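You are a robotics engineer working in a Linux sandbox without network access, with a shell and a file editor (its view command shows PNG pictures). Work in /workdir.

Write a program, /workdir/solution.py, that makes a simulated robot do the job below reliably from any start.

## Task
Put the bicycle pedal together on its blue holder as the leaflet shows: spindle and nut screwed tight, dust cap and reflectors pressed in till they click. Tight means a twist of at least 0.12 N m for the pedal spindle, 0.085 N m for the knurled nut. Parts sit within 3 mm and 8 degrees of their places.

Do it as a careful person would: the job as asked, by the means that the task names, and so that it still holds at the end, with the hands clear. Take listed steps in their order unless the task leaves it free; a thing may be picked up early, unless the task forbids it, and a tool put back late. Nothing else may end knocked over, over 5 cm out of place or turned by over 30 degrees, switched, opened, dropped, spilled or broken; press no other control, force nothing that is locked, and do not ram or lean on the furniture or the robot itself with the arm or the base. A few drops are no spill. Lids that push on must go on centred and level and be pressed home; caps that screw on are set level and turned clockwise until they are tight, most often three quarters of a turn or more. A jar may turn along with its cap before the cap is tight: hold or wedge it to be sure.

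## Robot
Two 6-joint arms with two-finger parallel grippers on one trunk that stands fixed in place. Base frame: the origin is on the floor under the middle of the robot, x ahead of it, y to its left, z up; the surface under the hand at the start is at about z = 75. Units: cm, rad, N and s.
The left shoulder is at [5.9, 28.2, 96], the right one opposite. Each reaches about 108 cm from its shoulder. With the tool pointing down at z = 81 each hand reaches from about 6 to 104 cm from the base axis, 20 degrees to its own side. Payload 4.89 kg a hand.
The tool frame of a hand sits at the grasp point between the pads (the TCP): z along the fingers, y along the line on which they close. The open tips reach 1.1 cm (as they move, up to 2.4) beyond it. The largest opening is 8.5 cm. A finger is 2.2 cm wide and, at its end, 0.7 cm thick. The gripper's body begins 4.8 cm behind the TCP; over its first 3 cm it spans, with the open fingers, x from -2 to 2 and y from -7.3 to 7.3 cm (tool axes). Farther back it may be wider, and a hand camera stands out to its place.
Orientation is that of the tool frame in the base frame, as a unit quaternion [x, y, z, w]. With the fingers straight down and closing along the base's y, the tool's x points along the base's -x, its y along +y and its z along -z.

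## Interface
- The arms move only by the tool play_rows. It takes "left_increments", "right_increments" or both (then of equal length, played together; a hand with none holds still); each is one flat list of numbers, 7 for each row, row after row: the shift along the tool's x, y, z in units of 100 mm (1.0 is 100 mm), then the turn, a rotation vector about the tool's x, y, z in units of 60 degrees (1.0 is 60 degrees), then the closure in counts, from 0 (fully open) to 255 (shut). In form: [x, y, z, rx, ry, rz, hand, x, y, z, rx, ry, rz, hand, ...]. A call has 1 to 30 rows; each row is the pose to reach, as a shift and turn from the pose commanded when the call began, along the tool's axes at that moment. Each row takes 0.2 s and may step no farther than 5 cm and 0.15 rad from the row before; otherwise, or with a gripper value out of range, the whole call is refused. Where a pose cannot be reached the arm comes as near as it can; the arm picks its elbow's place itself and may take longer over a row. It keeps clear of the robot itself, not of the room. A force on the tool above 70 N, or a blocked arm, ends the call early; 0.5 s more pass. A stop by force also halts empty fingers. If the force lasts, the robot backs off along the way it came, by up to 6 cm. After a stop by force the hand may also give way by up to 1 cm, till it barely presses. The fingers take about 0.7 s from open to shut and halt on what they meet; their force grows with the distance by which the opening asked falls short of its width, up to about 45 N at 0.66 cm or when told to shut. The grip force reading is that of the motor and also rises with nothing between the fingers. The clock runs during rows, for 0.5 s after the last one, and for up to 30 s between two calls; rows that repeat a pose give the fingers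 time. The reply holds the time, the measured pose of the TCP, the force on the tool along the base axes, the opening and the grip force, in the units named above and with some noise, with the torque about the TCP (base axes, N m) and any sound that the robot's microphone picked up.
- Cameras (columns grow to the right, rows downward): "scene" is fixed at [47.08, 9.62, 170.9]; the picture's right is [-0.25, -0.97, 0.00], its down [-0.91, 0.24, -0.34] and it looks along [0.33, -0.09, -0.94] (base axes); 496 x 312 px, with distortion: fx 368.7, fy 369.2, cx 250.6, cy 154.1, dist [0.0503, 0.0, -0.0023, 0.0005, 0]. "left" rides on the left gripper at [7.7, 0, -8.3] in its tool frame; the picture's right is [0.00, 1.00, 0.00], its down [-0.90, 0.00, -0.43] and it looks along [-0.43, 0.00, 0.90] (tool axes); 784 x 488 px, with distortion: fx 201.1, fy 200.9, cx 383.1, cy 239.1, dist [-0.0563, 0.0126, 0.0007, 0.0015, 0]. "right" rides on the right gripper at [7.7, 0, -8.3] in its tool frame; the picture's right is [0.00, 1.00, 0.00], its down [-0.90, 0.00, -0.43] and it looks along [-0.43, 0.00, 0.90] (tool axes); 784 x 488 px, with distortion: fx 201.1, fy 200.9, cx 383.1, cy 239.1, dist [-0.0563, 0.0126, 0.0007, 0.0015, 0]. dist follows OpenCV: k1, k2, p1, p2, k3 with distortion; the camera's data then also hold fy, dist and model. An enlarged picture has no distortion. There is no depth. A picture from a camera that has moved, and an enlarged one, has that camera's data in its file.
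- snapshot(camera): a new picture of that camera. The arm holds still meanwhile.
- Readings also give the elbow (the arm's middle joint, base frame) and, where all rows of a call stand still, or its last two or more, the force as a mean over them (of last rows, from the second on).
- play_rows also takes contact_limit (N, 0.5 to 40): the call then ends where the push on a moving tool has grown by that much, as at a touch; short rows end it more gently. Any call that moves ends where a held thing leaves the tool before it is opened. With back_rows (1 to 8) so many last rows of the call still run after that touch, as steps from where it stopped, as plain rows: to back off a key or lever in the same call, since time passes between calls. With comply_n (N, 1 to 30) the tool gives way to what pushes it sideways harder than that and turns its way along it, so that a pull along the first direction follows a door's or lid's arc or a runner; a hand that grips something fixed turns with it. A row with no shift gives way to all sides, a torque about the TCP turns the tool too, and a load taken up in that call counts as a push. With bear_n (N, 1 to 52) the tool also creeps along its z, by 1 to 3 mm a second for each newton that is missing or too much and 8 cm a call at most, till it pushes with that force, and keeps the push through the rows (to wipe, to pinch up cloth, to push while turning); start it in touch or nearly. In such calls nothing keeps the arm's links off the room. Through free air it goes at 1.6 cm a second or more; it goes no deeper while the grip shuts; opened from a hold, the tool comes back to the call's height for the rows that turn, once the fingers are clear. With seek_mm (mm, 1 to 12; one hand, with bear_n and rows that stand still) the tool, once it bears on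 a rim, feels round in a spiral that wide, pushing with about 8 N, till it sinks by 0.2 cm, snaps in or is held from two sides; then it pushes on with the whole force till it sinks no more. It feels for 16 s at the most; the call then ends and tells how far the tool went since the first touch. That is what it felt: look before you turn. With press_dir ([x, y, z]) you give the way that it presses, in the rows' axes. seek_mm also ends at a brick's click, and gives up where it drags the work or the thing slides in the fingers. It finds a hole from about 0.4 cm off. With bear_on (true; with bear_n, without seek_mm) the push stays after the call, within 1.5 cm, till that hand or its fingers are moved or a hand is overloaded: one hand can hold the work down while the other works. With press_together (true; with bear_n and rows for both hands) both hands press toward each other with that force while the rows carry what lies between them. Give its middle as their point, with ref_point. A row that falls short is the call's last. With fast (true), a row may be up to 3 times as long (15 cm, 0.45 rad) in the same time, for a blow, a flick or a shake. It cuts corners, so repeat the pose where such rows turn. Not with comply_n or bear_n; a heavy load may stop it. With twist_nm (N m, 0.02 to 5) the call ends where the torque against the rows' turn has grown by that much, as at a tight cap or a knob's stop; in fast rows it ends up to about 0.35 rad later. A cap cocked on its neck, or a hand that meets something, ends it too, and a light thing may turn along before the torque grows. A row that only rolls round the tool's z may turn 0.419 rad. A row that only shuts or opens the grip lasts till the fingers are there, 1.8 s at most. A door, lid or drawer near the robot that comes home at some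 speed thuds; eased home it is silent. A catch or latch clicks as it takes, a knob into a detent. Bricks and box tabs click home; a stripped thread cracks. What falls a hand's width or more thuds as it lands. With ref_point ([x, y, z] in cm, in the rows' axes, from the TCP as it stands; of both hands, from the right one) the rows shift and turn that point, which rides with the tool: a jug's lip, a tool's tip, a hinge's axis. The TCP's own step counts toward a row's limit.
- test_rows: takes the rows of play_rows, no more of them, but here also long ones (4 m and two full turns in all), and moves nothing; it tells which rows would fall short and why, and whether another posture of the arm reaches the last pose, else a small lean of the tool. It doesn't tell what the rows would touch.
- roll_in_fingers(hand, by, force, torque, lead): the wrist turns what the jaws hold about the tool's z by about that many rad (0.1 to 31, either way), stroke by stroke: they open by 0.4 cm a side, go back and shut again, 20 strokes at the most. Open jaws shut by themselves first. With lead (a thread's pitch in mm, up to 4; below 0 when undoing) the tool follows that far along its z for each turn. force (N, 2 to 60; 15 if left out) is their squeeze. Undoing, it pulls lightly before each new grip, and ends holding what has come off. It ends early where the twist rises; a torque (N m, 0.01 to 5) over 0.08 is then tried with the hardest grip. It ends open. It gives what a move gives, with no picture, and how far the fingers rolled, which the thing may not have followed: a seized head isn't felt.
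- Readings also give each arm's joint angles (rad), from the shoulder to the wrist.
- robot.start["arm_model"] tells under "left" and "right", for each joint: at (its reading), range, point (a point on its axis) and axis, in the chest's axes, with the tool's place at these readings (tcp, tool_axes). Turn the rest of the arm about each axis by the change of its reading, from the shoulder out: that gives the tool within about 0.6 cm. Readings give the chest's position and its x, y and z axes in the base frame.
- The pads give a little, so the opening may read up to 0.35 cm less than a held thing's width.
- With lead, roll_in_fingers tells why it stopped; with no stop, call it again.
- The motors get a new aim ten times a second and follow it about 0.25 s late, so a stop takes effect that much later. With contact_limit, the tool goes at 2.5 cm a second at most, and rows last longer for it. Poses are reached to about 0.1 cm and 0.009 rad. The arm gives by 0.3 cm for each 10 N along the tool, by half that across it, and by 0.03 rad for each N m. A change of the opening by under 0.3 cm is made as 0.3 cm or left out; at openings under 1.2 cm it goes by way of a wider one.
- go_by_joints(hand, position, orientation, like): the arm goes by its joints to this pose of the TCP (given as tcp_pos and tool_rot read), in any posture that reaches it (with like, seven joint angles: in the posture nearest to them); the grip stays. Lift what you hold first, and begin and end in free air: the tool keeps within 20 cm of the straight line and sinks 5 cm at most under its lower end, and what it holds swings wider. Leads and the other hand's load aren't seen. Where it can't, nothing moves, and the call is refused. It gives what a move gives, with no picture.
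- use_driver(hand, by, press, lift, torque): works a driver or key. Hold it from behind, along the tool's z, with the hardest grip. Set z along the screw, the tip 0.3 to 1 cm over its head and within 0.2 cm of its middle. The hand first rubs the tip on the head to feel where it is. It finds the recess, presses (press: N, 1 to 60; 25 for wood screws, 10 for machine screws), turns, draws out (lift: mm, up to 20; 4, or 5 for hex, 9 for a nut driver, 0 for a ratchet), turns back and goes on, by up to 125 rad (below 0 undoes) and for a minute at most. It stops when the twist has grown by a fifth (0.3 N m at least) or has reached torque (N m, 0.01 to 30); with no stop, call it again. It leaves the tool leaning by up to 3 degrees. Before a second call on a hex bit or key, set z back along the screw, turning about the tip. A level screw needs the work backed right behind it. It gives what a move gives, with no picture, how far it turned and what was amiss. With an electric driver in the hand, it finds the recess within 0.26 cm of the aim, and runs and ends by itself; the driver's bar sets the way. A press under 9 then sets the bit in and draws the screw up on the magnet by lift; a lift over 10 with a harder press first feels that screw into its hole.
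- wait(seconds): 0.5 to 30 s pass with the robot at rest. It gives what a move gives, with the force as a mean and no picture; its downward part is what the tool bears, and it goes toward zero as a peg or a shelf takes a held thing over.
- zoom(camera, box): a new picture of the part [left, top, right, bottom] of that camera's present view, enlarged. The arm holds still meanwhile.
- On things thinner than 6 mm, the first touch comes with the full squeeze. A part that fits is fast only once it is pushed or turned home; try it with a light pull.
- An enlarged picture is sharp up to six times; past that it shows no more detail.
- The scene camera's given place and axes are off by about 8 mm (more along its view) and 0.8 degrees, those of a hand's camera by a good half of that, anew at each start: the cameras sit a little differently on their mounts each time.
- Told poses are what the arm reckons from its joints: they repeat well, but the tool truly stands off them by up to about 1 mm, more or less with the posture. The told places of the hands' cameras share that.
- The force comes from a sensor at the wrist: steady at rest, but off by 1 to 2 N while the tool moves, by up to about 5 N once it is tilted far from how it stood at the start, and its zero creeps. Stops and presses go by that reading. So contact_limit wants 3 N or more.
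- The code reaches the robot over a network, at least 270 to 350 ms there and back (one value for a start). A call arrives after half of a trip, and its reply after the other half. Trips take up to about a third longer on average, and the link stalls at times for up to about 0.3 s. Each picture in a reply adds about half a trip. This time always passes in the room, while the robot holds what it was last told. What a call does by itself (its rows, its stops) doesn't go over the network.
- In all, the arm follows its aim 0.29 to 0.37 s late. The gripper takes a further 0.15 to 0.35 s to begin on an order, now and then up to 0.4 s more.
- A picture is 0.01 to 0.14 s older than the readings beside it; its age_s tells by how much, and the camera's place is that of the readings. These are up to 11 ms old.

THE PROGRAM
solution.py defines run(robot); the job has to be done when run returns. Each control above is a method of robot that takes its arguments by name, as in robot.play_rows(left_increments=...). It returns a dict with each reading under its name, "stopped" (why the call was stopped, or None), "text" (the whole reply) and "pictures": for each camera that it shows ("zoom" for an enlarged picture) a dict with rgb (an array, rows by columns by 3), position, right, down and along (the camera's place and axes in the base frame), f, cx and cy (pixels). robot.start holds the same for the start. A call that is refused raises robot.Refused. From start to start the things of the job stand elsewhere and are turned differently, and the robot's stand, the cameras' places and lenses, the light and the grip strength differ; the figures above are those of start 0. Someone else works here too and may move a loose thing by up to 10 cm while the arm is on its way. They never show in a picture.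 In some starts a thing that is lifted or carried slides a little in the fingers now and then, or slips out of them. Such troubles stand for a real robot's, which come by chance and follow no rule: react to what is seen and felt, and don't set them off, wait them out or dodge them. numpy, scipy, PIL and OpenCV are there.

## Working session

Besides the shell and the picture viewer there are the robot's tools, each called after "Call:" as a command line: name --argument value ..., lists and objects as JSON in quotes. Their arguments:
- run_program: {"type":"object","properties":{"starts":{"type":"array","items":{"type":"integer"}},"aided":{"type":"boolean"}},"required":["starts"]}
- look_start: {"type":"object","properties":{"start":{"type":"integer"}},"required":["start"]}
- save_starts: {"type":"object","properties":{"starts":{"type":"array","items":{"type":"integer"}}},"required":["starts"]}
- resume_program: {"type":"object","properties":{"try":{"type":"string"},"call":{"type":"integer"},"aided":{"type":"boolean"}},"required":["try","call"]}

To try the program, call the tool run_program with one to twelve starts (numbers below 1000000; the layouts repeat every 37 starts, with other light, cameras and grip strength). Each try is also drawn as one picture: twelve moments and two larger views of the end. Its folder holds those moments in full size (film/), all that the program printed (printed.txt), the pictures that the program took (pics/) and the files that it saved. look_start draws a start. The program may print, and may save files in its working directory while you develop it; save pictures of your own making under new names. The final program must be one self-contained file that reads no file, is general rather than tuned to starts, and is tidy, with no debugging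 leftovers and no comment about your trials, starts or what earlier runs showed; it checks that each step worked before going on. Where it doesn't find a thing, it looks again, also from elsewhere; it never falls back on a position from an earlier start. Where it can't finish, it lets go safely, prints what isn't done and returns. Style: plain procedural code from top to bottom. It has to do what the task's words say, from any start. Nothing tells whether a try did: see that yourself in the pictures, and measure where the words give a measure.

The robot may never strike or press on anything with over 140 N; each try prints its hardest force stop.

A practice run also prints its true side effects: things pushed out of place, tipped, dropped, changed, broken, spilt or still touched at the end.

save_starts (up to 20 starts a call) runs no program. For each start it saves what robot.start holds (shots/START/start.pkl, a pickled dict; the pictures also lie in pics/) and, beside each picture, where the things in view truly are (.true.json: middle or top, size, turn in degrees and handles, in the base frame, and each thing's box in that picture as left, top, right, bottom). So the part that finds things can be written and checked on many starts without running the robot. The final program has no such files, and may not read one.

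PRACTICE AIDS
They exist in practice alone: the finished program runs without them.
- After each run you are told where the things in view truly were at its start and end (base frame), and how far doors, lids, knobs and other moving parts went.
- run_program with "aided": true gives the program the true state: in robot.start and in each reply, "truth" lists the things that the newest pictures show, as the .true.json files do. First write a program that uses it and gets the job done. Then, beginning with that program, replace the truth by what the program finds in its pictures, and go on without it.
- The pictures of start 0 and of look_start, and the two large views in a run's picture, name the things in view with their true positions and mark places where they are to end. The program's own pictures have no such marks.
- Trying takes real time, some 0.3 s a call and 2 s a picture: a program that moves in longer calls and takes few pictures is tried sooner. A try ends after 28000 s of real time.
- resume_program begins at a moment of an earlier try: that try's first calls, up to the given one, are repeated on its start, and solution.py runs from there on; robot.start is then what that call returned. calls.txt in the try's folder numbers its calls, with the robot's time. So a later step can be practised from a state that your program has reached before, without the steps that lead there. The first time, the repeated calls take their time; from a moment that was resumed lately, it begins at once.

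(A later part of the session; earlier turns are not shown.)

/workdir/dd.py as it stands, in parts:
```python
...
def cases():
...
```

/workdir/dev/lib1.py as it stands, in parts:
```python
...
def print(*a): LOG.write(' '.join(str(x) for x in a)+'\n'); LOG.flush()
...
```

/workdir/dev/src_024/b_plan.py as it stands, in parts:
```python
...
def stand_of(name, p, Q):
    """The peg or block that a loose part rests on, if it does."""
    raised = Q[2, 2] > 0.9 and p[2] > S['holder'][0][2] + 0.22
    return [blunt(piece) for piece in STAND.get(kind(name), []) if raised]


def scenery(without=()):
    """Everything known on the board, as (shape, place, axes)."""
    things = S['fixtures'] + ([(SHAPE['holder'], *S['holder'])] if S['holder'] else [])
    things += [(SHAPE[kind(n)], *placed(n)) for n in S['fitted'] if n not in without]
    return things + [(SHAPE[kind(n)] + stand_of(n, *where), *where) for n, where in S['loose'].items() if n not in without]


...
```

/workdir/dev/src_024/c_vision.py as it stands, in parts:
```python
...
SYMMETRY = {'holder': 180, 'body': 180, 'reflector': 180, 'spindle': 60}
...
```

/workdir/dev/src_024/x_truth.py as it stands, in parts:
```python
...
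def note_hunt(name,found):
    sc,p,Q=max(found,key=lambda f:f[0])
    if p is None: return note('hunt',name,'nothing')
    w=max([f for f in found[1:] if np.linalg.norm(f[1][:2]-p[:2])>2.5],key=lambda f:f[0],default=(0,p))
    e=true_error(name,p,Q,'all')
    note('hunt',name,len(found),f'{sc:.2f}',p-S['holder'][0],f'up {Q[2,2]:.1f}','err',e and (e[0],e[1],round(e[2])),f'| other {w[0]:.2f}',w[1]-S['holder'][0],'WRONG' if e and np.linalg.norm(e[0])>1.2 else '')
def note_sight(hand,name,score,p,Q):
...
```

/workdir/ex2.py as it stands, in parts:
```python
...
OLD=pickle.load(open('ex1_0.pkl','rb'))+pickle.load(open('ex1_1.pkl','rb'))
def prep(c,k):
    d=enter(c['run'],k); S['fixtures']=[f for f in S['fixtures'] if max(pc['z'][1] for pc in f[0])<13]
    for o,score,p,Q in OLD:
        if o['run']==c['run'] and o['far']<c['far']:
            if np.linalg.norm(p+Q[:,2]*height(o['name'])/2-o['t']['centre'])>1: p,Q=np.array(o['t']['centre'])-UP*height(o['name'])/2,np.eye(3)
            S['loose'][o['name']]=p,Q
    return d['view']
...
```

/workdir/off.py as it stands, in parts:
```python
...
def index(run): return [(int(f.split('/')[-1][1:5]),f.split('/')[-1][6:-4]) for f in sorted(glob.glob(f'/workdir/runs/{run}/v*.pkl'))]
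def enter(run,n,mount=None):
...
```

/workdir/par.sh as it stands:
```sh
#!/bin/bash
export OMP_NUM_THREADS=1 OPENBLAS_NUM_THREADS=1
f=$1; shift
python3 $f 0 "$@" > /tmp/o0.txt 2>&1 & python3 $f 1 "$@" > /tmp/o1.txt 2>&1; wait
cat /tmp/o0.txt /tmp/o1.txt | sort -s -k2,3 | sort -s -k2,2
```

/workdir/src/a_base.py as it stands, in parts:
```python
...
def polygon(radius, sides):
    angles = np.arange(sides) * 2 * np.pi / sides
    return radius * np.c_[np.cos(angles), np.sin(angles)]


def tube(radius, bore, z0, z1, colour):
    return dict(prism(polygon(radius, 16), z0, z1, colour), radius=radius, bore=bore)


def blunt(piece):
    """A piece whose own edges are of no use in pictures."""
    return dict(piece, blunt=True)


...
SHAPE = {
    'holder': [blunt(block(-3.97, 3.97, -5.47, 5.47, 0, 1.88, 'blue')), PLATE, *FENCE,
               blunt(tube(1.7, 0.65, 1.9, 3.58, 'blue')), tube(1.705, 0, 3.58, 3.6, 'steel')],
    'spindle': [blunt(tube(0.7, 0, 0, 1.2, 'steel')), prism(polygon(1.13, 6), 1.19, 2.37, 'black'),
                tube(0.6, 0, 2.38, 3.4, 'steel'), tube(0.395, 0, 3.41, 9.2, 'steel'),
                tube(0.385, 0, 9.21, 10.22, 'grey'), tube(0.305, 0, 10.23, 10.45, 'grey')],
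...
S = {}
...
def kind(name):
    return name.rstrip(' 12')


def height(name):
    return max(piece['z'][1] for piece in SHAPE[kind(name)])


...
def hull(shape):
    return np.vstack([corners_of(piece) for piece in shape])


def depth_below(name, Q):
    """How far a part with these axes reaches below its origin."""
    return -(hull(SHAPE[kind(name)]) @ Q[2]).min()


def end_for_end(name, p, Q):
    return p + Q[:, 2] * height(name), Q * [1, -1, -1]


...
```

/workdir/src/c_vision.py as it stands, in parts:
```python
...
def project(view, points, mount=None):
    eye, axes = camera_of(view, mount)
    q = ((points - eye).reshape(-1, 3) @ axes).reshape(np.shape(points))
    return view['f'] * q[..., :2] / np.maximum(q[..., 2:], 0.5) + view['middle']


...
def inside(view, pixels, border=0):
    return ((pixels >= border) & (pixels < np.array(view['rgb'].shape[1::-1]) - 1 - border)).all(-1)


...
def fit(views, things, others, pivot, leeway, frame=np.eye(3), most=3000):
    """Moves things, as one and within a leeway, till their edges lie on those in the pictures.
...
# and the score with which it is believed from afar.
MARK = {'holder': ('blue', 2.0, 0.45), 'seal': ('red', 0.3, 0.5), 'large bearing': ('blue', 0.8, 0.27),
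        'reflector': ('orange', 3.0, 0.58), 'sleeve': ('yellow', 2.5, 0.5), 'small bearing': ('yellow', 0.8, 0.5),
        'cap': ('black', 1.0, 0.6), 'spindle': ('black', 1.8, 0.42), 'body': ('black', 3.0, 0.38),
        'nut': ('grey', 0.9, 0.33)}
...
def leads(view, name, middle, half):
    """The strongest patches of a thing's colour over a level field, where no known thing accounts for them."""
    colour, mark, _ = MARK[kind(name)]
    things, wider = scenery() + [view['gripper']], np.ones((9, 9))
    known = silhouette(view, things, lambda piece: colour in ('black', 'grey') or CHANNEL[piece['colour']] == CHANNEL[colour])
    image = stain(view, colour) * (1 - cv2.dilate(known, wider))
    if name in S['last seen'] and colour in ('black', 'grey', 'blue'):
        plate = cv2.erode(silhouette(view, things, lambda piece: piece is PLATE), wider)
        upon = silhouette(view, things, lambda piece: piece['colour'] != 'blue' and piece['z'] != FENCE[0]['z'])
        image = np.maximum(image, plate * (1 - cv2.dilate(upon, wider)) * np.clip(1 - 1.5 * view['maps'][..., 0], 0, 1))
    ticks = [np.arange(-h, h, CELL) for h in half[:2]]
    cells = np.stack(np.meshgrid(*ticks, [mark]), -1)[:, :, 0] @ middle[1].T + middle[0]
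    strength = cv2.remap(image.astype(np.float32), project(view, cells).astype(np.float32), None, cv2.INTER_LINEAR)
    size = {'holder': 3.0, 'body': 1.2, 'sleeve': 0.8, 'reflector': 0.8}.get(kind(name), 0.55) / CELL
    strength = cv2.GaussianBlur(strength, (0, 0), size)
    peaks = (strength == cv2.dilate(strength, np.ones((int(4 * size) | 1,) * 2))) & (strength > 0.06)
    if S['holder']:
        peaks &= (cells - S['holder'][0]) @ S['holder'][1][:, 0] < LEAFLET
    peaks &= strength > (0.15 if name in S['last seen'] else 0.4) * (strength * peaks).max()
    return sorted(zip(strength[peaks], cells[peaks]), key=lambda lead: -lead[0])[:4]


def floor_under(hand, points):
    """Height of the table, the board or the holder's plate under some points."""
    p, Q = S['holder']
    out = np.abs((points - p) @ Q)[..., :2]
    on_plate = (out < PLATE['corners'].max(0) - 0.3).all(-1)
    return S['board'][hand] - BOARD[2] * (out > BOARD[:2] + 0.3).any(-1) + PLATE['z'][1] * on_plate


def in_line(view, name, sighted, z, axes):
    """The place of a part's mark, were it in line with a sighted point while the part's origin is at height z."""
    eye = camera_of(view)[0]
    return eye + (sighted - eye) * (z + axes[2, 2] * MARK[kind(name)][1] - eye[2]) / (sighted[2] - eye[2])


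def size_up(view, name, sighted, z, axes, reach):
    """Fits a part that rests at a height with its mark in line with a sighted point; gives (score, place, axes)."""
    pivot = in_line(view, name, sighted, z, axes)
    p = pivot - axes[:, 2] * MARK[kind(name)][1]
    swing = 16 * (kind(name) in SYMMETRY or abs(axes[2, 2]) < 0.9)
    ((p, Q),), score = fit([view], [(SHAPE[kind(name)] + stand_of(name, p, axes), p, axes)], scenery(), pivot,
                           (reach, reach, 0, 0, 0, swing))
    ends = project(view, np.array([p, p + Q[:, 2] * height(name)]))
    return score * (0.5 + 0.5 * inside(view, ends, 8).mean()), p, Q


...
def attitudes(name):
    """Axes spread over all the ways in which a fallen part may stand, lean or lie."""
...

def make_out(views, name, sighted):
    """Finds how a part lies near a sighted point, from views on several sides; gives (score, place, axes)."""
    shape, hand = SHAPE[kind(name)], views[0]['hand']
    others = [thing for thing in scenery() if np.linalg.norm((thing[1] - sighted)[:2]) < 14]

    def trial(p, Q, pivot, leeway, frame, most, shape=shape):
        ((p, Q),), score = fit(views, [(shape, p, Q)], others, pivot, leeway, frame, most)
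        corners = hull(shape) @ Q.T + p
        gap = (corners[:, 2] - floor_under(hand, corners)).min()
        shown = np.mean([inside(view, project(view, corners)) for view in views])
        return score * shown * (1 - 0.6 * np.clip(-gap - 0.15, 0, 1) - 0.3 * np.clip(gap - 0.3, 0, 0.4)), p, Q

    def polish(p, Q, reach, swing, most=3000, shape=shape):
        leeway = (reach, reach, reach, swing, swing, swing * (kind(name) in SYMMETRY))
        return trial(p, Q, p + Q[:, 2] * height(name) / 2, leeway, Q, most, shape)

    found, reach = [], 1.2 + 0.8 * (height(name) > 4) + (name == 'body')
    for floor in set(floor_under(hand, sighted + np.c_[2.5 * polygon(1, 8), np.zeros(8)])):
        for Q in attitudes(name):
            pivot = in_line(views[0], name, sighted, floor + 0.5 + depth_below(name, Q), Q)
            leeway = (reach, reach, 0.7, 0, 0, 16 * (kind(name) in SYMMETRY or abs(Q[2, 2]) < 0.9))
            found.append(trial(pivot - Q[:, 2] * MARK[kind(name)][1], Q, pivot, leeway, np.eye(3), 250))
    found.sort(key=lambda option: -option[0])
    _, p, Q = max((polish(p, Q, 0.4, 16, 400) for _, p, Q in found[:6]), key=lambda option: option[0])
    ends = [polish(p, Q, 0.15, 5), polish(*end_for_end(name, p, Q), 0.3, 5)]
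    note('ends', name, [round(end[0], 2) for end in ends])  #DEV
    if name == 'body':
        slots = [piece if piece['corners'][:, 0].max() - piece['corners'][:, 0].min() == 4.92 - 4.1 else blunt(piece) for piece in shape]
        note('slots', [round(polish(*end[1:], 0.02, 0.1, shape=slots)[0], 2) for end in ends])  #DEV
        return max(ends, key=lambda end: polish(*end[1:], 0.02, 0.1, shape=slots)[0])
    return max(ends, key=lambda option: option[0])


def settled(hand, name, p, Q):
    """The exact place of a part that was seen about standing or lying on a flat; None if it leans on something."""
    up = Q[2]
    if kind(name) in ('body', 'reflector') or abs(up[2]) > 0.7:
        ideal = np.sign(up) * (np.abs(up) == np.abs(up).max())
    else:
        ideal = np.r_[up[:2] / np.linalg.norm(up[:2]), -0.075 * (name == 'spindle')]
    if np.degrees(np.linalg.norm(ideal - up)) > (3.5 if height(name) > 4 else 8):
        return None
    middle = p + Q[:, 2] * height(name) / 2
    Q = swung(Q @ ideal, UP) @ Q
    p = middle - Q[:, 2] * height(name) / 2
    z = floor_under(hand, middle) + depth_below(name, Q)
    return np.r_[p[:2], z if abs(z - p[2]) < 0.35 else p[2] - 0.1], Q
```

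View /workdir/pics/m.png

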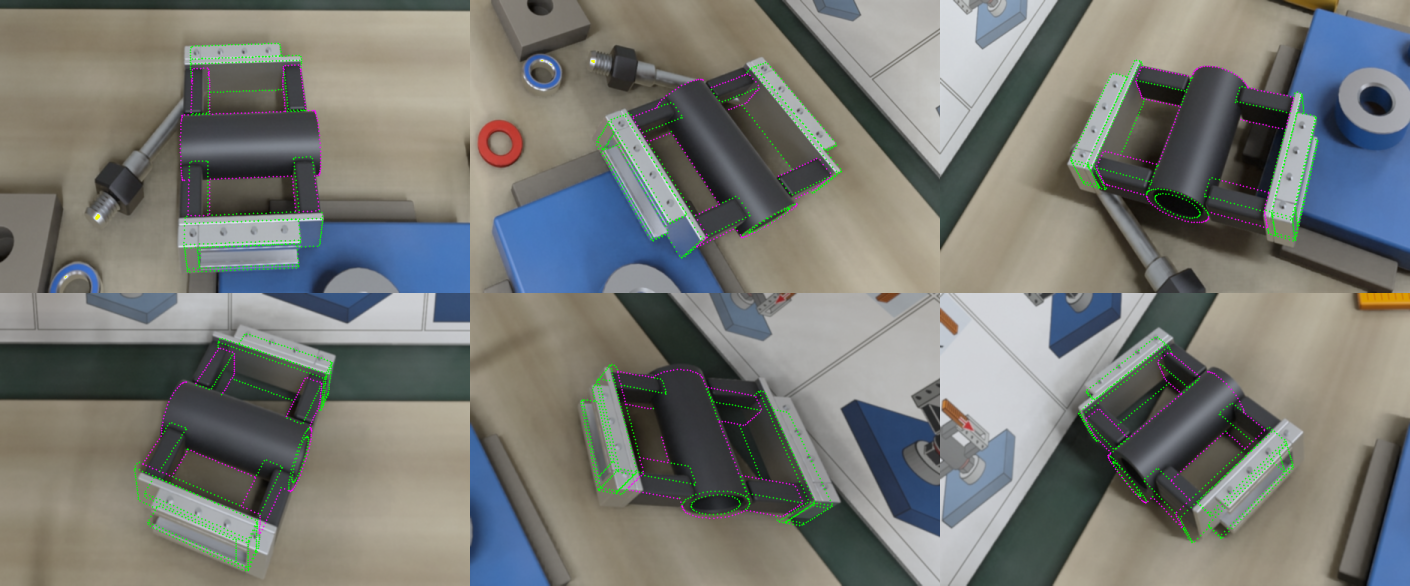

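```bash
cd /workdir; python3 - <<'EOF'
def sub(f,a,b,n=1):
    s=open(f).read(); assert a in s,(f,a); open(f,'w').write(s.replace(a,b) if n==0 else s.replace(a,b,n))
f='src/c_vision.py'
sub(f,"def in_line(",'''def looks(name, Q):
    """The shape that a part shows. The nut's knurl mirrors the board, unless it is turned up to the light."""
    return [tube(0.82, 0.43, 0, height(name), 'grey')] if name == 'nut' and abs(Q[2, 2]) < 0.5 else SHAPE[kind(name)]


def in_line(''')
sub(f,"[(SHAPE[kind(name)] + stand_of(name, p, axes), p, axes)]","[(looks(name, axes) + stand_of(name, p, axes), p, axes)]")
s=open(f).read()
a=s.index('def make_out'); b=s.index('def settled')
s=s[:a]+'''def make_out(views, name, sighted):
    """Finds how a part lies near a sighted point, from views on several sides; gives (score, place, axes)."""
    hand = views[0]['hand']
    others = [thing for thing in scenery() if np.linalg.norm((thing[1] - sighted)[:2]) < 14]

    def trial(p, Q, pivot, leeway, frame, most):
        ((p, Q),), score = fit(views, [(looks(name, Q), p, Q)], others, pivot, leeway, frame, most)
        corners = hull(SHAPE[kind(name)]) @ Q.T + p
        gap = (corners[:, 2] - floor_under(hand, corners)).min()
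        shown = np.mean([inside(view, project(view, corners)) for view in views])
        return score * shown * (1 - 0.6 * np.clip(-gap - 0.15, 0, 1) - 0.3 * np.clip(gap - 0.3, 0, 0.4)), p, Q

    def polish(p, Q, reach, swing, most):
        leeway = (reach, reach, reach, swing, swing, swing * (kind(name) in SYMMETRY))
        return trial(p, Q, p + Q[:, 2] * height(name) / 2, leeway, Q, most)

    def slots_match(p, Q):
        """Only the slots tell the body's two ends apart."""
        slots = [piece if abs(piece['corners'][:, 0].mean()) > 4.2 else blunt(piece) for piece in SHAPE['body']]
        return fit(views, [(slots, p, Q)], others, p, (0.02, 0.02, 0.02, 0, 0, 0))[1]

    found, reach = [], 1.2 + 0.8 * (height(name) > 4) + 1.5 * (name == 'body')
    for floor in set(floor_under(hand, sighted + np.c_[2.5 * polygon(1, 8), np.zeros(8)])):
        for Q in attitudes(name):
            pivot = in_line(views[0], name, sighted, floor + 0.5 + depth_below(name, Q), Q)
            leeway = (reach, reach, 0.7, 0, 0, 16 * (kind(name) in SYMMETRY or abs(Q[2, 2]) < 0.9))
            found.append(trial(pivot - Q[:, 2] * MARK[kind(name)][1], Q, pivot, leeway, np.eye(3), 250))
    found.sort(key=lambda option: -option[0])
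    _, p, Q = max((polish(p, Q, 0.4, 16, 400) for _, p, Q in found[:6]), key=lambda option: option[0])
    ends = [polish(p, Q, 0.15, 5, 3000), polish(*end_for_end(name, p, Q), 0.3, 5, 3000)]
    return max(ends, key=lambda end: end[0] + (slots_match(*end[1:]) if name == 'body' else 0))


'''+s[b:]
open(f,'w').write(s)
EOF
cat > ex4.py <<'EOF'
from ex2 import *
cv2.setNumThreads(1)
k=int(sys.argv[1]); C=cases(); n=0
for c in C[k::2]:
    views=[prep(c,j) for j in c['near']]; ctr=np.array(c['t']['centre'])
    me=next(o for o in OLD if o[0]['run']==c['run'] and o[0]['far']==c['far'])
    S['loose'][c['name']]=me[2:]
    for name in ('nut','cap','spindle','large bearing','small bearing'):
        S['last seen'][name]=ctr
        for s,pt in leads(views[0],name,(np.r_[ctr[:2],76.2],S['holder'][1]),(6,6))[:1]:
            score,p,Q=make_out(views,name,pt)
            near=min(enter(c['run'],c['near'][0])['truth'],key=lambda t:np.linalg.norm(t['centre']-p-Q[:,2]*height(name)/2))
            prep(c,c['near'][0]); S['loose'][c['name']]=me[2:]
            print(c['run'][9:],name.replace(' ','_'),f'{score:.2f} lead {s:.2f}',c['name'],p-S['holder'][0],f'{Q[2,2]:.1f}',near['name'],round(np.linalg.norm(near['centre']-p-Q[:,2]*height(name)/2),1),flush=True)
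EOF
./par.sh ex4.py > /tmp/all.txt; sort -k2,2 -k3,3r /tmp/all.txt | awk '{n[$2]++} n[$2]<=7'; wc -l /tmp/all.txt
```

```text
Still running in the background as job /tmp/bash_jobs.1000/1beda0bcf3aa (pid 9469).
```

```bash
cat /tmp/bash_jobs.1000/1beda0bcf3aa/rc 2>/dev/null; tail -60 /tmp/bash_jobs.1000/1beda0bcf3aa/stdout; ls -la /workdir /workdir/src; wc -l /workdir/src/*
```

```text
/workdir:
total 328
drwxr-xr-x 10 agent agent  4096 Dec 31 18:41 .
drwxr-xr-x 22 root  root   4096 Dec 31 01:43 ..
drwx------  3 agent agent  4096 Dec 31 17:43 .config
drwxr-xr-x  2 agent agent  4096 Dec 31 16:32 __pycache__
-rwxr-xr-x  1 agent agent   271 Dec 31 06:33 build.sh
-rw-r--r--  1 agent agent  1269 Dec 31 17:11 dd.py
drwxr-xr-x  4 agent agent  4096 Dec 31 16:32 dev
-rw-r--r--  1 agent agent  3575 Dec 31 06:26 dims.py
-rw-r--r--  1 agent agent  3113 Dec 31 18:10 ex1.py
-rw-r--r--  1 agent agent 16284 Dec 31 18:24 ex1_0.pkl
-rw-r--r--  1 agent agent 16280 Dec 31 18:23 ex1_1.pkl
-rw-r--r--  1 agent agent  1347 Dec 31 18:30 ex2.py
-rw-r--r--  1 agent agent  1189 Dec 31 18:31 ex3.py
-rw-r--r--  1 agent agent  8199 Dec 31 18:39 ex3_0.pkl
-rw-r--r--  1 agent agent  7803 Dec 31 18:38 ex3_1.pkl
-rw-r--r--  1 agent agent   919 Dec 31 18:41 ex4.py
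-rw-r--r--  1 agent agent   618 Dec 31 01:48 mont.py
-rw-r--r--  1 agent agent  2830 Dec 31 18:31 off.py
-rwxr-xr-x  1 agent agent   214 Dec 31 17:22 par.sh
drwxr-xr-x  2 agent agent  4096 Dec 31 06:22 pics
-rw-r--r--  1 agent agent   411 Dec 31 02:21 pk.py
-rw-r--r--  1 agent agent 49375 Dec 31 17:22 prof
-rw-r--r--  1 agent agent  2162 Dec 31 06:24 ref021.pkl
-rw-r--r--  1 agent agent   997 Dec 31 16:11 resume.py
drwxr-xr-x 76 agent agent  4096 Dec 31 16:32 runs
drwxr-xr-x 22 agent agent  4096 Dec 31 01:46 shots
-rw-r--r--  1 agent agent 65873 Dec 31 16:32 solution.py
drwxr-xr-x  2 agent agent  4096 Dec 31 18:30 src
drwxr-xr-x  3 agent agent  4096 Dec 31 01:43 start0
-rw-r--r--  1 agent agent   485 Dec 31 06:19 t1.py
-rw-r--r--  1 agent agent   891 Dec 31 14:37 t10.py
-rw-r--r--  1 agent agent  1786 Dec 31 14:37 t11.py
-rw-r--r--  1 agent agent  1118 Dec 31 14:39 t12.py
-rw-r--r--  1 agent agent   209 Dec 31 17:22 t13.py
-rw-r--r--  1 agent agent   410 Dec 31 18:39 t14.py
-rw-r--r--  1 agent agent  1043 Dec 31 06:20 t2.py
-rw-r--r--  1 agent agent  1890 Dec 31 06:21 t3.py
-rw-r--r--  1 agent agent  1747 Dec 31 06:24 t4.py
-rw-r--r--  1 agent agent  1271 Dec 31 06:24 t5.py
-rw-r--r--  1 agent agent   460 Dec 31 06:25 t6.py
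-rw-r--r--  1 agent agent   848 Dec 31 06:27 t7.py
-rw-r--r--  1 agent agent   861 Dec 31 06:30 t8.py
-rw-r--r--  1 agent agent   699 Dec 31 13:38 t9.py
-rw-r--r--  1 agent agent  1174 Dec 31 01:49 tab.py
-rw-r--r--  1 agent agent   745 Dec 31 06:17 vw.py

/workdir/src:
total 116
drwxr-xr-x  2 agent agent  4096 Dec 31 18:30 .
drwxr-xr-x 10 agent agent  4096 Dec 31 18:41 ..
-rw-r--r--  1 agent agent 10133 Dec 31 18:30 a_base.py
-rw-r--r--  1 agent agent 11515 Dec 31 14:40 b_plan.py
-rw-r--r--  1 agent agent 23609 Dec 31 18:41 c_vision.py
-rw-r--r--  1 agent agent  1962 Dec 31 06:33 d_move.py
-rw-r--r--  1 agent agent  9275 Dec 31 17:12 e_sight.py
-rw-r--r--  1 agent agent 16318 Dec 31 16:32 f_steps.py
-rw-r--r--  1 agent agent  4481 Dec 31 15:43 x_truth.py
-rw-r--r--  1 agent agent  1970 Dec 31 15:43 z_drops.py
-rw-r--r--  1 agent agent  1118 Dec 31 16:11 z_seek.py
-rw-r--r--  1 agent agent    34 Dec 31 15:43 z_survey.py
-rw-r--r--  1 agent agent  4922 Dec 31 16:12 z_tmp.py
  248 /workdir/src/a_base.py
  245 /workdir/src/b_plan.py
  434 /workdir/src/c_vision.py
   51 /workdir/src/d_move.py
  198 /workdir/src/e_sight.py
  421 /workdir/src/f_steps.py
   66 /workdir/src/x_truth.py
   35 /workdir/src/z_drops.py
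   21 /workdir/src/z_seek.py
    1 /workdir/src/z_survey.py
   30 /workdir/src/z_tmp.py
 1750 total
```

```bash
cd /workdir; cat src/a_base.py src/b_plan.py
```

```text
"""Puts the bicycle pedal together on its blue holder. Units: cm, N, N m and degrees."""
import cv2
import numpy as np
from scipy.ndimage import map_coordinates
from scipy.optimize import least_squares
from scipy.spatial.transform import Rotation


# ---------------------------------------------------------------- the kit

def prism(corners, z0, z1, colour):
    return {'corners': np.array(corners, float), 'z': (z0, z1), 'colour': colour}


def block(x0, x1, y0, y1, z0, z1, colour):
    (x0, x1), (y0, y1) = sorted((x0, x1)), sorted((y0, y1))
    return prism([(x0, y0), (x1, y0), (x1, y1), (x0, y1)], z0, z1, colour)


def polygon(radius, sides):
    angles = np.arange(sides) * 2 * np.pi / sides
    return radius * np.c_[np.cos(angles), np.sin(angles)]


def tube(radius, bore, z0, z1, colour):
    return dict(prism(polygon(radius, 16), z0, z1, colour), radius=radius, bore=bore)


def blunt(piece):
    """A piece whose own edges are of no use in pictures."""
    return dict(piece, blunt=True)


def ring_shape(radius, bore, top, band, colour):
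    """A ring that mirrors its surroundings, except for a band on each face."""
    return [blunt(tube(radius, bore, 0.02, top - 0.02, 'steel')), tube(*band, top - 0.01, top, colour),
            tube(*band, 0, 0.01, colour)]


def body_shape():
    shape = [tube(1.385, 1.0, 0, 6.1, 'black')]
    for s in (-1, 1):
        shape += [block(1.2 * s, 3.8 * s, -0.775, 0.775, 0.39, 1.19, 'black'),
                  block(1.2 * s, 3.8 * s, -0.775, 0.775, 4.91, 5.72, 'black'),
                  block(3.8 * s, 4.1 * s, -1.14, 1.14, 0.3, 5.78, 'steel'),
                  block(4.1 * s, 4.92 * s, 0.87, 1.14, 0.3, 4.81, 'steel'),
                  block(4.1 * s, 4.92 * s, -1.14, -0.87, 0.3, 4.81, 'steel'),
                  block(4.1 * s, 4.92 * s, -0.87, 0.87, 0.3, 0.8, 'steel')]
    return shape


PLATE = block(-3.97, 3.97, -5.47, 5.47, 1.88, 1.93, 'blue')
FENCE = [blunt(block(-5.25, 5.25, -3.3, 3.3, 0, 0.9, 'steel')), blunt(block(-2.4, 2.4, -6.75, 6.75, 0, 0.9, 'steel'))]
# Each shape stands on the origin of its own frame, with z up.
SHAPE = {
    'holder': [blunt(block(-3.97, 3.97, -5.47, 5.47, 0, 1.88, 'blue')), PLATE, *FENCE,
               blunt(tube(1.7, 0.65, 1.9, 3.58, 'blue')), tube(1.705, 0, 3.58, 3.6, 'steel')],
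    'spindle': [blunt(tube(0.7, 0, 0, 1.2, 'steel')), prism(polygon(1.13, 6), 1.19, 2.37, 'black'),
                tube(0.6, 0, 2.38, 3.4, 'steel'), tube(0.395, 0, 3.41, 9.2, 'steel'),
                tube(0.385, 0, 9.21, 10.22, 'grey'), tube(0.305, 0, 10.23, 10.45, 'grey')],
    'seal': [tube(1.129, 0.66, 0.01, 0.38, 'red')],
    'large bearing': ring_shape(1.1, 0.62, 0.8, (0.991, 0.76), 'blue'),
    'sleeve': [tube(0.682, 0.43, 0.03, 4.96, 'yellow')],
    'body': body_shape(),
    'small bearing': ring_shape(0.9, 0.42, 0.8, (0.786, 0.563), 'yellow'),
    'nut': ring_shape(0.82, 0.42, 0.87, (0.81, 0.426), 'grey'),
    'cap': [tube(1.28, 1.02, 0, 1.71, 'black'), tube(1.09, 0, 1.72, 1.97, 'black')],
    'reflector': [block(-0.29, 0.29, -0.8, 0.8, 0, 1.35, 'orange'), block(-0.29, 0.29, -0.8, 0.8, 1.35, 4.98, 'orange')],
}
# The pegs and blocks that hold some parts clear of the board, in those parts' frames.
STAND = {
    'spindle': [block(-2, 2, -2, 2, -0.6, 1.18, 'steel')],
    'seal': [tube(0.85, 0, -1.0, -0.01, 'steel'), tube(0.58, 0, 0, 0.5, 'steel')],
    'large bearing': [tube(0.85, 0, -0.8, -0.01, 'steel'), tube(0.52, 0, 0, 0.7, 'steel')],
    'small bearing': [tube(0.62, 0, -0.8, -0.01, 'steel'), tube(0.33, 0, 0, 0.7, 'steel')],
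    'nut': [tube(0.62, 0, -0.6, -0.01, 'steel'), tube(0.33, 0, 0, 0.6, 'steel')],
    'reflector': [block(-1.1, 1.1, -2.5, 2.5, -0.4, 1.34, 'steel')],
}
# The turn after which a shape that is not round looks the same, and the parts whose two ends differ.
SYMMETRY = {'holder': 180, 'body': 180, 'reflector': 180, 'spindle': 60}
ONE_WAY_UP = ('spindle', 'body', 'cap')
WIDTH = {'spindle': 0.8, 'seal': 2.3, 'large bearing': 2.2, 'sleeve': 1.4, 'body': 2.8,
         'small bearing': 1.8, 'nut': 1.7, 'cap': 2.6, 'reflector': 0.6}
# Height of each part's foot above the holder's foot once it is home.
SEAT = {'spindle': 2.4, 'seal': 4.8, 'large bearing': 5.2, 'sleeve': 6.0, 'body': 5.3,
        'small bearing': 10.95, 'nut': 11.85, 'cap': 11.4, 'reflector': 6.1}
BOSS_TOP, SPINDLE_TOP, SLOT_OUT, PITCH = 3.6, 12.9, 4.45, 0.125
# The board's half length, half width and thickness, and how far behind its middle the leaflet stands.
TABLE, BOARD, LEAFLET = 75.0, np.array([16.5, 41.0, 1.2]), 18.5
UP = np.array([0.0, 0.0, 1.0])

S = {}


class Trouble(Exception):
    """The job cannot go on."""


def kind(name):
    return name.rstrip(' 12')


def height(name):
    return max(piece['z'][1] for piece in SHAPE[kind(name)])


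def spin(degrees, axis=UP):
    return Rotation.from_rotvec(np.radians(degrees) * np.asarray(axis, float)).as_matrix()


def heading(vector):
    return np.degrees(np.arctan2(vector[1], vector[0]))


def wrap(degrees, period=360):
    return (degrees + period / 2) % period - period / 2


def corners_of(piece):
    return np.c_[np.repeat(piece['corners'], 2, axis=0), np.tile(piece['z'], len(piece['corners']))]


def hull(shape):
    return np.vstack([corners_of(piece) for piece in shape])


def depth_below(name, Q):
    """How far a part with these axes reaches below its origin."""
    return -(hull(SHAPE[kind(name)]) @ Q[2]).min()


def end_for_end(name, p, Q):
    return p + Q[:, 2] * height(name), Q * [1, -1, -1]


def swung(start, end):
    """The least turn that takes one direction to another."""
    return Rotation.align_vectors([end], [start])[0].as_matrix()


# ---------------------------------------------------------------- moving the arms

SIDE = {'left': 1, 'right': -1}


def call(control, **arguments):
    reply = getattr(S['robot'], control)(**arguments)
    if 'left_tcp_pos' in reply:
        S['reply'] = reply
    log_call(control, arguments, reply)  #DEV
    return reply


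def tool_axes(az, tilt):
    """Fingers down, leaning by tilt towards the heading az; they close along a level line."""
    a, t = np.radians(az), np.radians(tilt)
    ca, sa, ct, st = np.cos(a), np.sin(a), np.cos(t), np.sin(t)
    return np.array([[-ca * ct, -sa, ca * st], [-sa * ct, ca, sa * st], [-st, 0, -ct]])


def pose(hand):
    reply = S['reply']
    return np.array(reply[hand + '_tcp_pos'], float), Rotation.from_quat(reply[hand + '_tool_rot']).as_matrix()


def angles(hand):
    R = pose(hand)[1]
    return wrap(heading(R[:, 1]) - 90), np.degrees(np.arctan2(-R[2, 0], -R[2, 2]))


def opening(hand):
    return S['reply'][hand + '_grip_width']


def play(hand, rows, **options):
    """Plays rows of (shift in cm, rotation vector in rad), both in the tool's axes."""
    closure = float(np.clip(255 * (1 - S['gap'][hand] / 8.5), 0, 255))
    flat = [float(v) for shift, turn in rows for v in (*np.divide(shift, 10), *np.multiply(turn, 3 / np.pi), closure)]
    return call('play_rows', **{hand + '_increments': flat}, **options)


def jaws(hand, gap, rows=1):
    S['gap'][hand] = gap
    return play(hand, [(np.zeros(3), np.zeros(3))] * rows)


def go(hand, point, az, tilt, spot=(0, 0, 0), step=4.0, **options):
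    """Takes a spot of the tool along a straight line to a point; True if nothing stopped it."""
    while True:
        p0, R0 = pose(hand)
        az0, tilt0 = angles(hand)
        start = p0 + R0 @ spot
        way = np.asarray(point) - start
        swing = np.hypot(az - az0, tilt - tilt0)
        count = int(max(1, np.ceil((np.linalg.norm(way) + np.radians(swing) * np.linalg.norm(spot)) / step),
                        np.ceil(swing / 7)))
        askew = Rotation.from_matrix(tool_axes(az0, tilt0).T @ R0).as_rotvec()
        count = max(count, int(np.ceil(np.linalg.norm(askew) / 0.02)))
        rows = []
        for share in np.arange(1, min(count, 24) + 1) / count:
            R = tool_axes(az0 + share * (az - az0), tilt0 + share * (tilt - tilt0))
            R = R @ Rotation.from_rotvec((1 - share) * askew).as_matrix()
            rows.append((R0.T @ (start + share * way - R @ spot - p0), Rotation.from_matrix(R0.T @ R).as_rotvec()))
        reply = play(hand, rows, **options)
        if S['held'] is None and 'left the tool' in (reply['stopped'] or ''):
            continue
        if reply['stopped'] or 'out of reach' in reply['text']:
            return False
        if count <= 24:
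            return True


def shift(hand, way, step=3.0, **options):
    """Shifts the tool without turning it; True if nothing stopped it."""
    way = pose(hand)[1].T @ way
    count = int(np.clip(np.ceil(np.linalg.norm(way) / step), 1, 30))
    return not play(hand, [(way * i / count, np.zeros(3)) for i in range(1, count + 1)], **options)['stopped']


def rise(hand, z):
    """Straight up to z. After a push the arm first has to unbend, so this may take two goes."""
    for _ in range(3):
        if z - pose(hand)[0][2] > 0.3:
            shift(hand, UP * (z - pose(hand)[0][2]))


def bear(hand, force, rows=8, **options):
    down = [float(v) for v in pose(hand)[1].T @ -UP]
    return play(hand, [(np.zeros(3), np.zeros(3))] * rows, bear_n=force, press_dir=down, **options)


def turn(hand, centre, degrees, lead=0.0, rest=0, step=20, **options):
    """Turns the tool about the upright line through centre; it rises by lead for each turn to the left."""
    p, R = pose(hand)
    axis = R.T @ UP
    count = int(np.ceil(abs(degrees) / (step if axis[2] < -0.9999 else min(step, 8))))
    rows = [(axis * lead * a / 360, axis * np.radians(a)) for a in np.arange(1, count + 1) * degrees / count]
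    if 'bear_n' in options:
        options['press_dir'] = [float(v) for v in -axis]
    point = [float(v) for v in R.T @ ([centre[0], centre[1], p[2]] - p)]
    return play(hand, (rows + rows[-1:] * rest)[:30], ref_point=point, **options)


def twist_on(hand, centre):
    """The twist that the hand feels about the upright line through centre."""
    arm = (pose(hand)[0] - centre) / 100
    force = S['reply'][hand + '_force']
    return S['reply'][hand + '_moment'][2] + arm[0] * force[1] - arm[1] * force[0]


# ---------------------------------------------------------------- reach and room

CELL = 0.25
AZIMUTHS = np.arange(-150, 151, 10.0)
TILTS = (0, 3, 6, 10, 15, 20, 25, 30, 35, 40, 45, 50, 55, 60)


def slack(hand, p, R):
    """How much further the arm could stretch in this pose; below 0 it is out of reach."""
    wrist = p - 24.2 * R[:, 2] - [6, 42 * SIDE[hand], 96]
    swing = np.arctan2(wrist[1], wrist[0]) + SIDE[hand] * np.arcsin(13.4 / max(np.hypot(*wrist[:2]), 14))
    across = np.array([-np.sin(swing), np.cos(swing), 0])
    link = np.cross(R[:, 2], across)
    if np.linalg.norm(link) < 0.4:
        return -9.0
    link /= np.linalg.norm(link)
    if abs(np.arctan2(link @ R[:, 1], -link @ R[:, 0])) > 2.95:
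        return -9.0
    wrist -= 10 * link
    return 80.8 - np.linalg.norm(wrist - across * (wrist @ across))


def tip_reach(gap):
    """How far the fingertips reach beyond the TCP at this opening."""
    return np.sqrt(5.7 ** 2 - (gap / 2 - 0.6) ** 2) - 3.3


def gripper_shape(gap):
    y, tip = gap / 2, tip_reach(gap)
    shape = [block(-2, 2, -3.8, 3.8, -7.8, -4.8, 'robot'), block(-3.8, 3.8, -3.8, 3.8, -18, -7.8, 'robot'),
             block(-5.4, -3.2, -1.6, 1.6, -12.3, -8.2, 'robot')]
    for s in (-1, 1):
        shape += [block(-1.1, 1.1, y * s, (y + 0.72) * s, tip - 3.75, tip, 'robot'),
                  block(-0.9, 0.9, (y + 0.7) * s, (y + 1.3) * s, tip - 4.7, tip - 0.65, 'robot'),
                  block(-1.8, 1.8, y * s, min(y + 3.6, 7.3) * s, tip - 6.2, tip - 4.3, 'robot'),
                  block(-1.8, 1.8, y * s, min(y + 4.9, 7.3) * s, -5.5, tip - 6.2, 'robot'),
                  block(-2, 2, 3 * s, 7.2 * s, -10, -5.5, 'robot')]
    return shape + [block(3.8, 10, -1.6, 1.6, -12, -8.2, 'robot')]


def gripper_points(gap):
    """Points all over the gripper and its camera, in the tool's frame."""
    key = round(gap, 1)
    if key not in S['hulls']:
        points = []
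        for piece in gripper_shape(key):
            low, high = corners_of(piece).min(0), corners_of(piece).max(0)
            spacing = 0.5 if high[2] > 0 else 1.0
            ticks = [np.linspace(a, b, int(np.ceil((b - a) / spacing)) + 1) for a, b in zip(low, high)]
            grid = np.stack(np.meshgrid(*ticks), -1).reshape(-1, 3)
            points.append(grid[((grid == low) | (grid == high)).any(1)])
        S['hulls'][key] = np.vstack(points)
    return S['hulls'][key]


def carrier(name):
    """The frame in which a fitted part keeps its place: the reflectors turn with the body."""
    return (S['holder'][0], placed('body')[1]) if kind(name) == 'reflector' else S['holder']


def placed(name):
    """Where a part is that has been fitted on the holder."""
    p, Q = carrier(name)
    offset, axes = S['fitted'][name]
    return p + Q @ offset, Q @ axes


def stand_of(name, p, Q):
    """The peg or block that a loose part rests on, if it does."""
    raised = Q[2, 2] > 0.9 and p[2] > S['holder'][0][2] + 0.22
    return [blunt(piece) for piece in STAND.get(kind(name), []) if raised]


def scenery(without=()):
    """Everything known on the board, as (shape, place, axes)."""
    things = S['fixtures'] + ([(SHAPE['holder'], *S['holder'])] if S['holder'] else [])
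    things += [(SHAPE[kind(n)], *placed(n)) for n in S['fitted'] if n not in without]
    return things + [(SHAPE[kind(n)] + stand_of(n, *where), *where) for n, where in S['loose'].items() if n not in without]


def relief(without=()):
    """Height maps of the board and what stands on it, widened by a narrow and by a roomy margin."""
    p, Q = S['holder']
    origin = p[:2] - [45, 70]
    cells = np.stack(np.meshgrid(np.arange(0, 90, CELL), np.arange(0, 140, CELL)), -1) + origin
    local = (cells - p[:2]) @ Q[:2, :2]
    heights = np.where((np.abs(local) < BOARD[:2]).all(-1), p[2], p[2] - BOARD[2])
    leaflet = np.minimum(p[2] + 2.2 * (local[..., 0] - LEAFLET), p[2] + 27)
    heights = np.maximum(heights, leaflet).astype(np.float32)
    for shape, place, axes in scenery(without):
        for piece in shape:
            corners = corners_of(piece) @ axes.T + place
            mask = np.zeros(heights.shape, np.uint8)
            cv2.fillConvexPoly(mask, cv2.convexHull(np.rint((corners[:, :2] - origin) / CELL).astype(np.int32)), 1)
            heights[mask > 0] = np.maximum(heights[mask > 0], corners[:, 2].max())
    discs = [cv2.getStructuringElement(cv2.MORPH_ELLIPSE, (n, n)) for n in (3, 9)]
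    return origin, [cv2.dilate(heights, disc) for disc in discs]


def crowding(land, p, R, gap):
    """0 where the gripper can come straight down to this pose with room to spare, more if it is tight."""
    origin, (narrow, roomy) = land
    points = gripper_points(gap) @ R.T + p
    column, row = np.clip(np.rint((points[:, :2] - origin) / CELL).astype(int), 0, np.array(narrow.shape[::-1]) - 1).T
    if (points[:, 2] - narrow[row, column]).min() < 0.1:
        return np.inf
    upper = gripper_points(gap)[:, 2] < -1.5
    return 12.0 * ((points[:, 2] - roomy[row, column] - 0.8 * upper).min() < 0.1)


def top_of_all(without=()):
    return max((corners_of(piece) @ Q[2] + p[2]).max() for shape, p, Q in scenery(without) for piece in shape)


def travel_height(R, hanging=0.0, without=()):
    """TCP height at which the gripper and what hangs from it pass over everything."""
    return top_of_all(without) + 1.2 + max(hanging, -(gripper_points(3.0) @ R[2]).min())


def pose_cost(hand, land, p, R, gap, z_high):
    """What it costs to come down from z_high to this pose; infinite if that cannot be done."""
    spare = min(slack(hand, p, R), slack(hand, np.r_[p[:2], max(z_high, p[2])], R) + 0.3)
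    if spare < 0:
        return np.inf
    return 4 * max(0.0, 1.2 - spare) + crowding(land, p, R, gap)


def best_stance(point, spot, gap, tilts, azimuths=AZIMUTHS, without=(), hands=SIDE):
    """The hand and lean with which a spot of the tool is best brought to a point."""
    land, best = relief(without), (np.inf,)
    for tilt in tilts:
        z_high = travel_height(tool_axes(0, tilt))
        for hand in hands:
            for az in azimuths:
                cost = abs(tilt - tilts[0]) + 0.02 * abs(az) + 2 * (hand != S['busy'])
                if cost < best[0]:
                    R = tool_axes(az, tilt)
                    cost += pose_cost(hand, land, point - R @ spot(tilt), R, gap, z_high)
                    best = min(best, (cost, hand, az, tilt), key=lambda option: option[0])
    return best[1:] if np.isfinite(best[0]) else None


# For each part: the height of the grasp above its foot, that point's place along the fingers,
# and the least lean with which the spindle's tip stays clear of the palm.
GRASP = {'spindle': (9.0, 0.9, 0), 'seal': (0.2, 1.9, 25), 'large bearing': (0.4, 1.9, 20), 'sleeve': (4.0, 1.2, 0),
         'body': (5.1, 1.4, 0), 'small bearing': (0.45, 2.0, 0), 'nut': (0.6, 2.0, 0), 'cap': (1.25, 1.8, 0),
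         'reflector': (4.3, 1.8, 0)}
# Height of the foot at which the hand lets a part go, where that is above its seat.
LET_GO = {'spindle': 3.1, 'small bearing': 12.0, 'nut': 12.5, 'reflector': 7.8}


def goal_of(name):
    """Where a part belongs."""
    p, Q = S['holder']
    if kind(name) != 'reflector':
        return p + UP * SEAT[name], Q @ spin(90)
    hub, Q = placed('body')
    return np.r_[hub[:2], p[2] + SEAT['reflector']] + Q[:, 0] * SLOT_OUT * S['slots'][0], Q


def arrival(hand, name, foot, axes, gap, land):
    """The best way, as (cost, az, tilt), to set a part on its place, given how it sits in the tool's frame."""
    tilt = np.degrees(np.arctan2(-axes[0, 2], -axes[2, 2]))
    if tilt < GRASP[kind(name)][2] - 4:
        return np.inf, 0, 0
    p, Q = goal_of(name)
    p[2] = S['holder'][0][2] + LET_GO.get(kind(name), SEAT[kind(name)])
    level = tool_axes(0, tilt)
    z_high = travel_height(level, -(level @ foot)[2], [name])
    ends = {} if kind(name) == 'reflector' else dict.fromkeys(AZIMUTHS, 15 * (name == 'body'))
    if kind(name) in ('body', 'reflector'):
        ends.update(dict.fromkeys(wrap(heading(Q[:, 0]) - heading(level @ axes[:, 0]) + np.array([0, 180])), 0))
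    costs = {}
    for az, extra in ends.items():
        R = tool_axes(az, tilt)
        costs[az] = pose_cost(hand, land, p - R @ foot, R, gap, z_high) + 0.02 * abs(az) + extra if abs(az) <= 150 else np.inf
    if name in ('spindle', 'large bearing', 'small bearing', 'nut'):
        costs = {az: max(costs.get(az - a, np.inf) for a in range(0, 61, 10)) for az in costs}
    az = min(costs, key=costs.get)
    return costs[az], az, tilt


def tower_relief(name):
    """The height maps for fitting a part; what it is threaded onto or slid into is left out."""
    close = {'nut': ['spindle', 'small bearing'], 'cap': ['spindle', 'nut'], 'small bearing': ['spindle'],
             'reflector': ['body']}
    return relief([name, *close.get(kind(name), S['fitted'])])


def grasps(name):
    """Ways to take a part, as (cost, az, tilt, point on the part, spot of the tool, open gap)."""
    p, Q = S['loose'][name]
    up, along, least_tilt = GRASP[kind(name)]
    if kind(name) == 'body':
        ways = [(0.2 * abs(a), heading(Q[:, 0]) + a + b) for a in range(-30, 31, 10) for b in (0, 180)]
    elif kind(name) == 'reflector':
        ways = [(0, heading(Q[:, 1]) + b) for b in (0, 180)]
    else:
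        ways = [(0, az) for az in AZIMUTHS]
    return sorted(((cost + extra + tilt + 0.02 * abs(wrap(az)), wrap(az), tilt, p + Q[:, 2] * up, np.array([0, 0, along]),
                    WIDTH[kind(name)] + spare)
                   for tilt in TILTS if tilt >= least_tilt for cost, az in ways if abs(wrap(az)) <= 150
                   for extra, spare in ((0, 1.2), (8, 0.6))), key=lambda grasp: grasp[0])


def plan_carry(name):
    """Chooses the hand and the grasp with which a part can be taken and brought to its place."""
    p, Q = S['loose'][name]
    here, there = relief([name]), tower_relief(name)
    best, arrivals = (np.inf, None), {}
    for cost, az, tilt, point, spot, gap in grasps(name):
        if cost >= best[0]:
            break
        R = tool_axes(az, tilt)
        tcp = point - R @ spot
        z_high = travel_height(R, tcp[2] - p[2], [name])
        for hand in SIDE:
            total = cost + 2 * (hand != S['busy']) + pose_cost(hand, here, tcp, R, gap, z_high)
            if total < best[0]:
                key = hand, tilt, gap, az if kind(name) in ('body', 'reflector') else 0
                if key not in arrivals:
                    arrivals[key] = arrival(hand, name, R.T @ (p - tcp), R.T @ Q, gap, there)[0]
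                if total + arrivals[key] < best[0]:
                    best = total + arrivals[key], (hand, az, tilt, Q.T @ (point - p), spot, gap)
    return best[1]


def plan_strokes(point, spot, gap, tilts, without):
    """The hand, the lean and the widest sweep of headings for turning something about an upright line."""
    land, best = relief(without), (-np.inf, None)
    for hand in SIDE:
        for tilt in tilts:
            run = []
            for az in AZIMUTHS:
                R = tool_axes(az, tilt)
                p = point - R @ spot(tilt)
                free = np.isfinite(pose_cost(hand, land, p, R, gap, p[2] + 2))
                run = run + [az] if free else []
                if len(run) > 3:
                    worth = min(len(run), 25) - 0.2 * tilt + 2 * (hand == S['busy'])
                    if worth > best[0]:
                        best = worth, (hand, tilt, run[-1], run[max(0, len(run) - 25)])
    return best[1]
```

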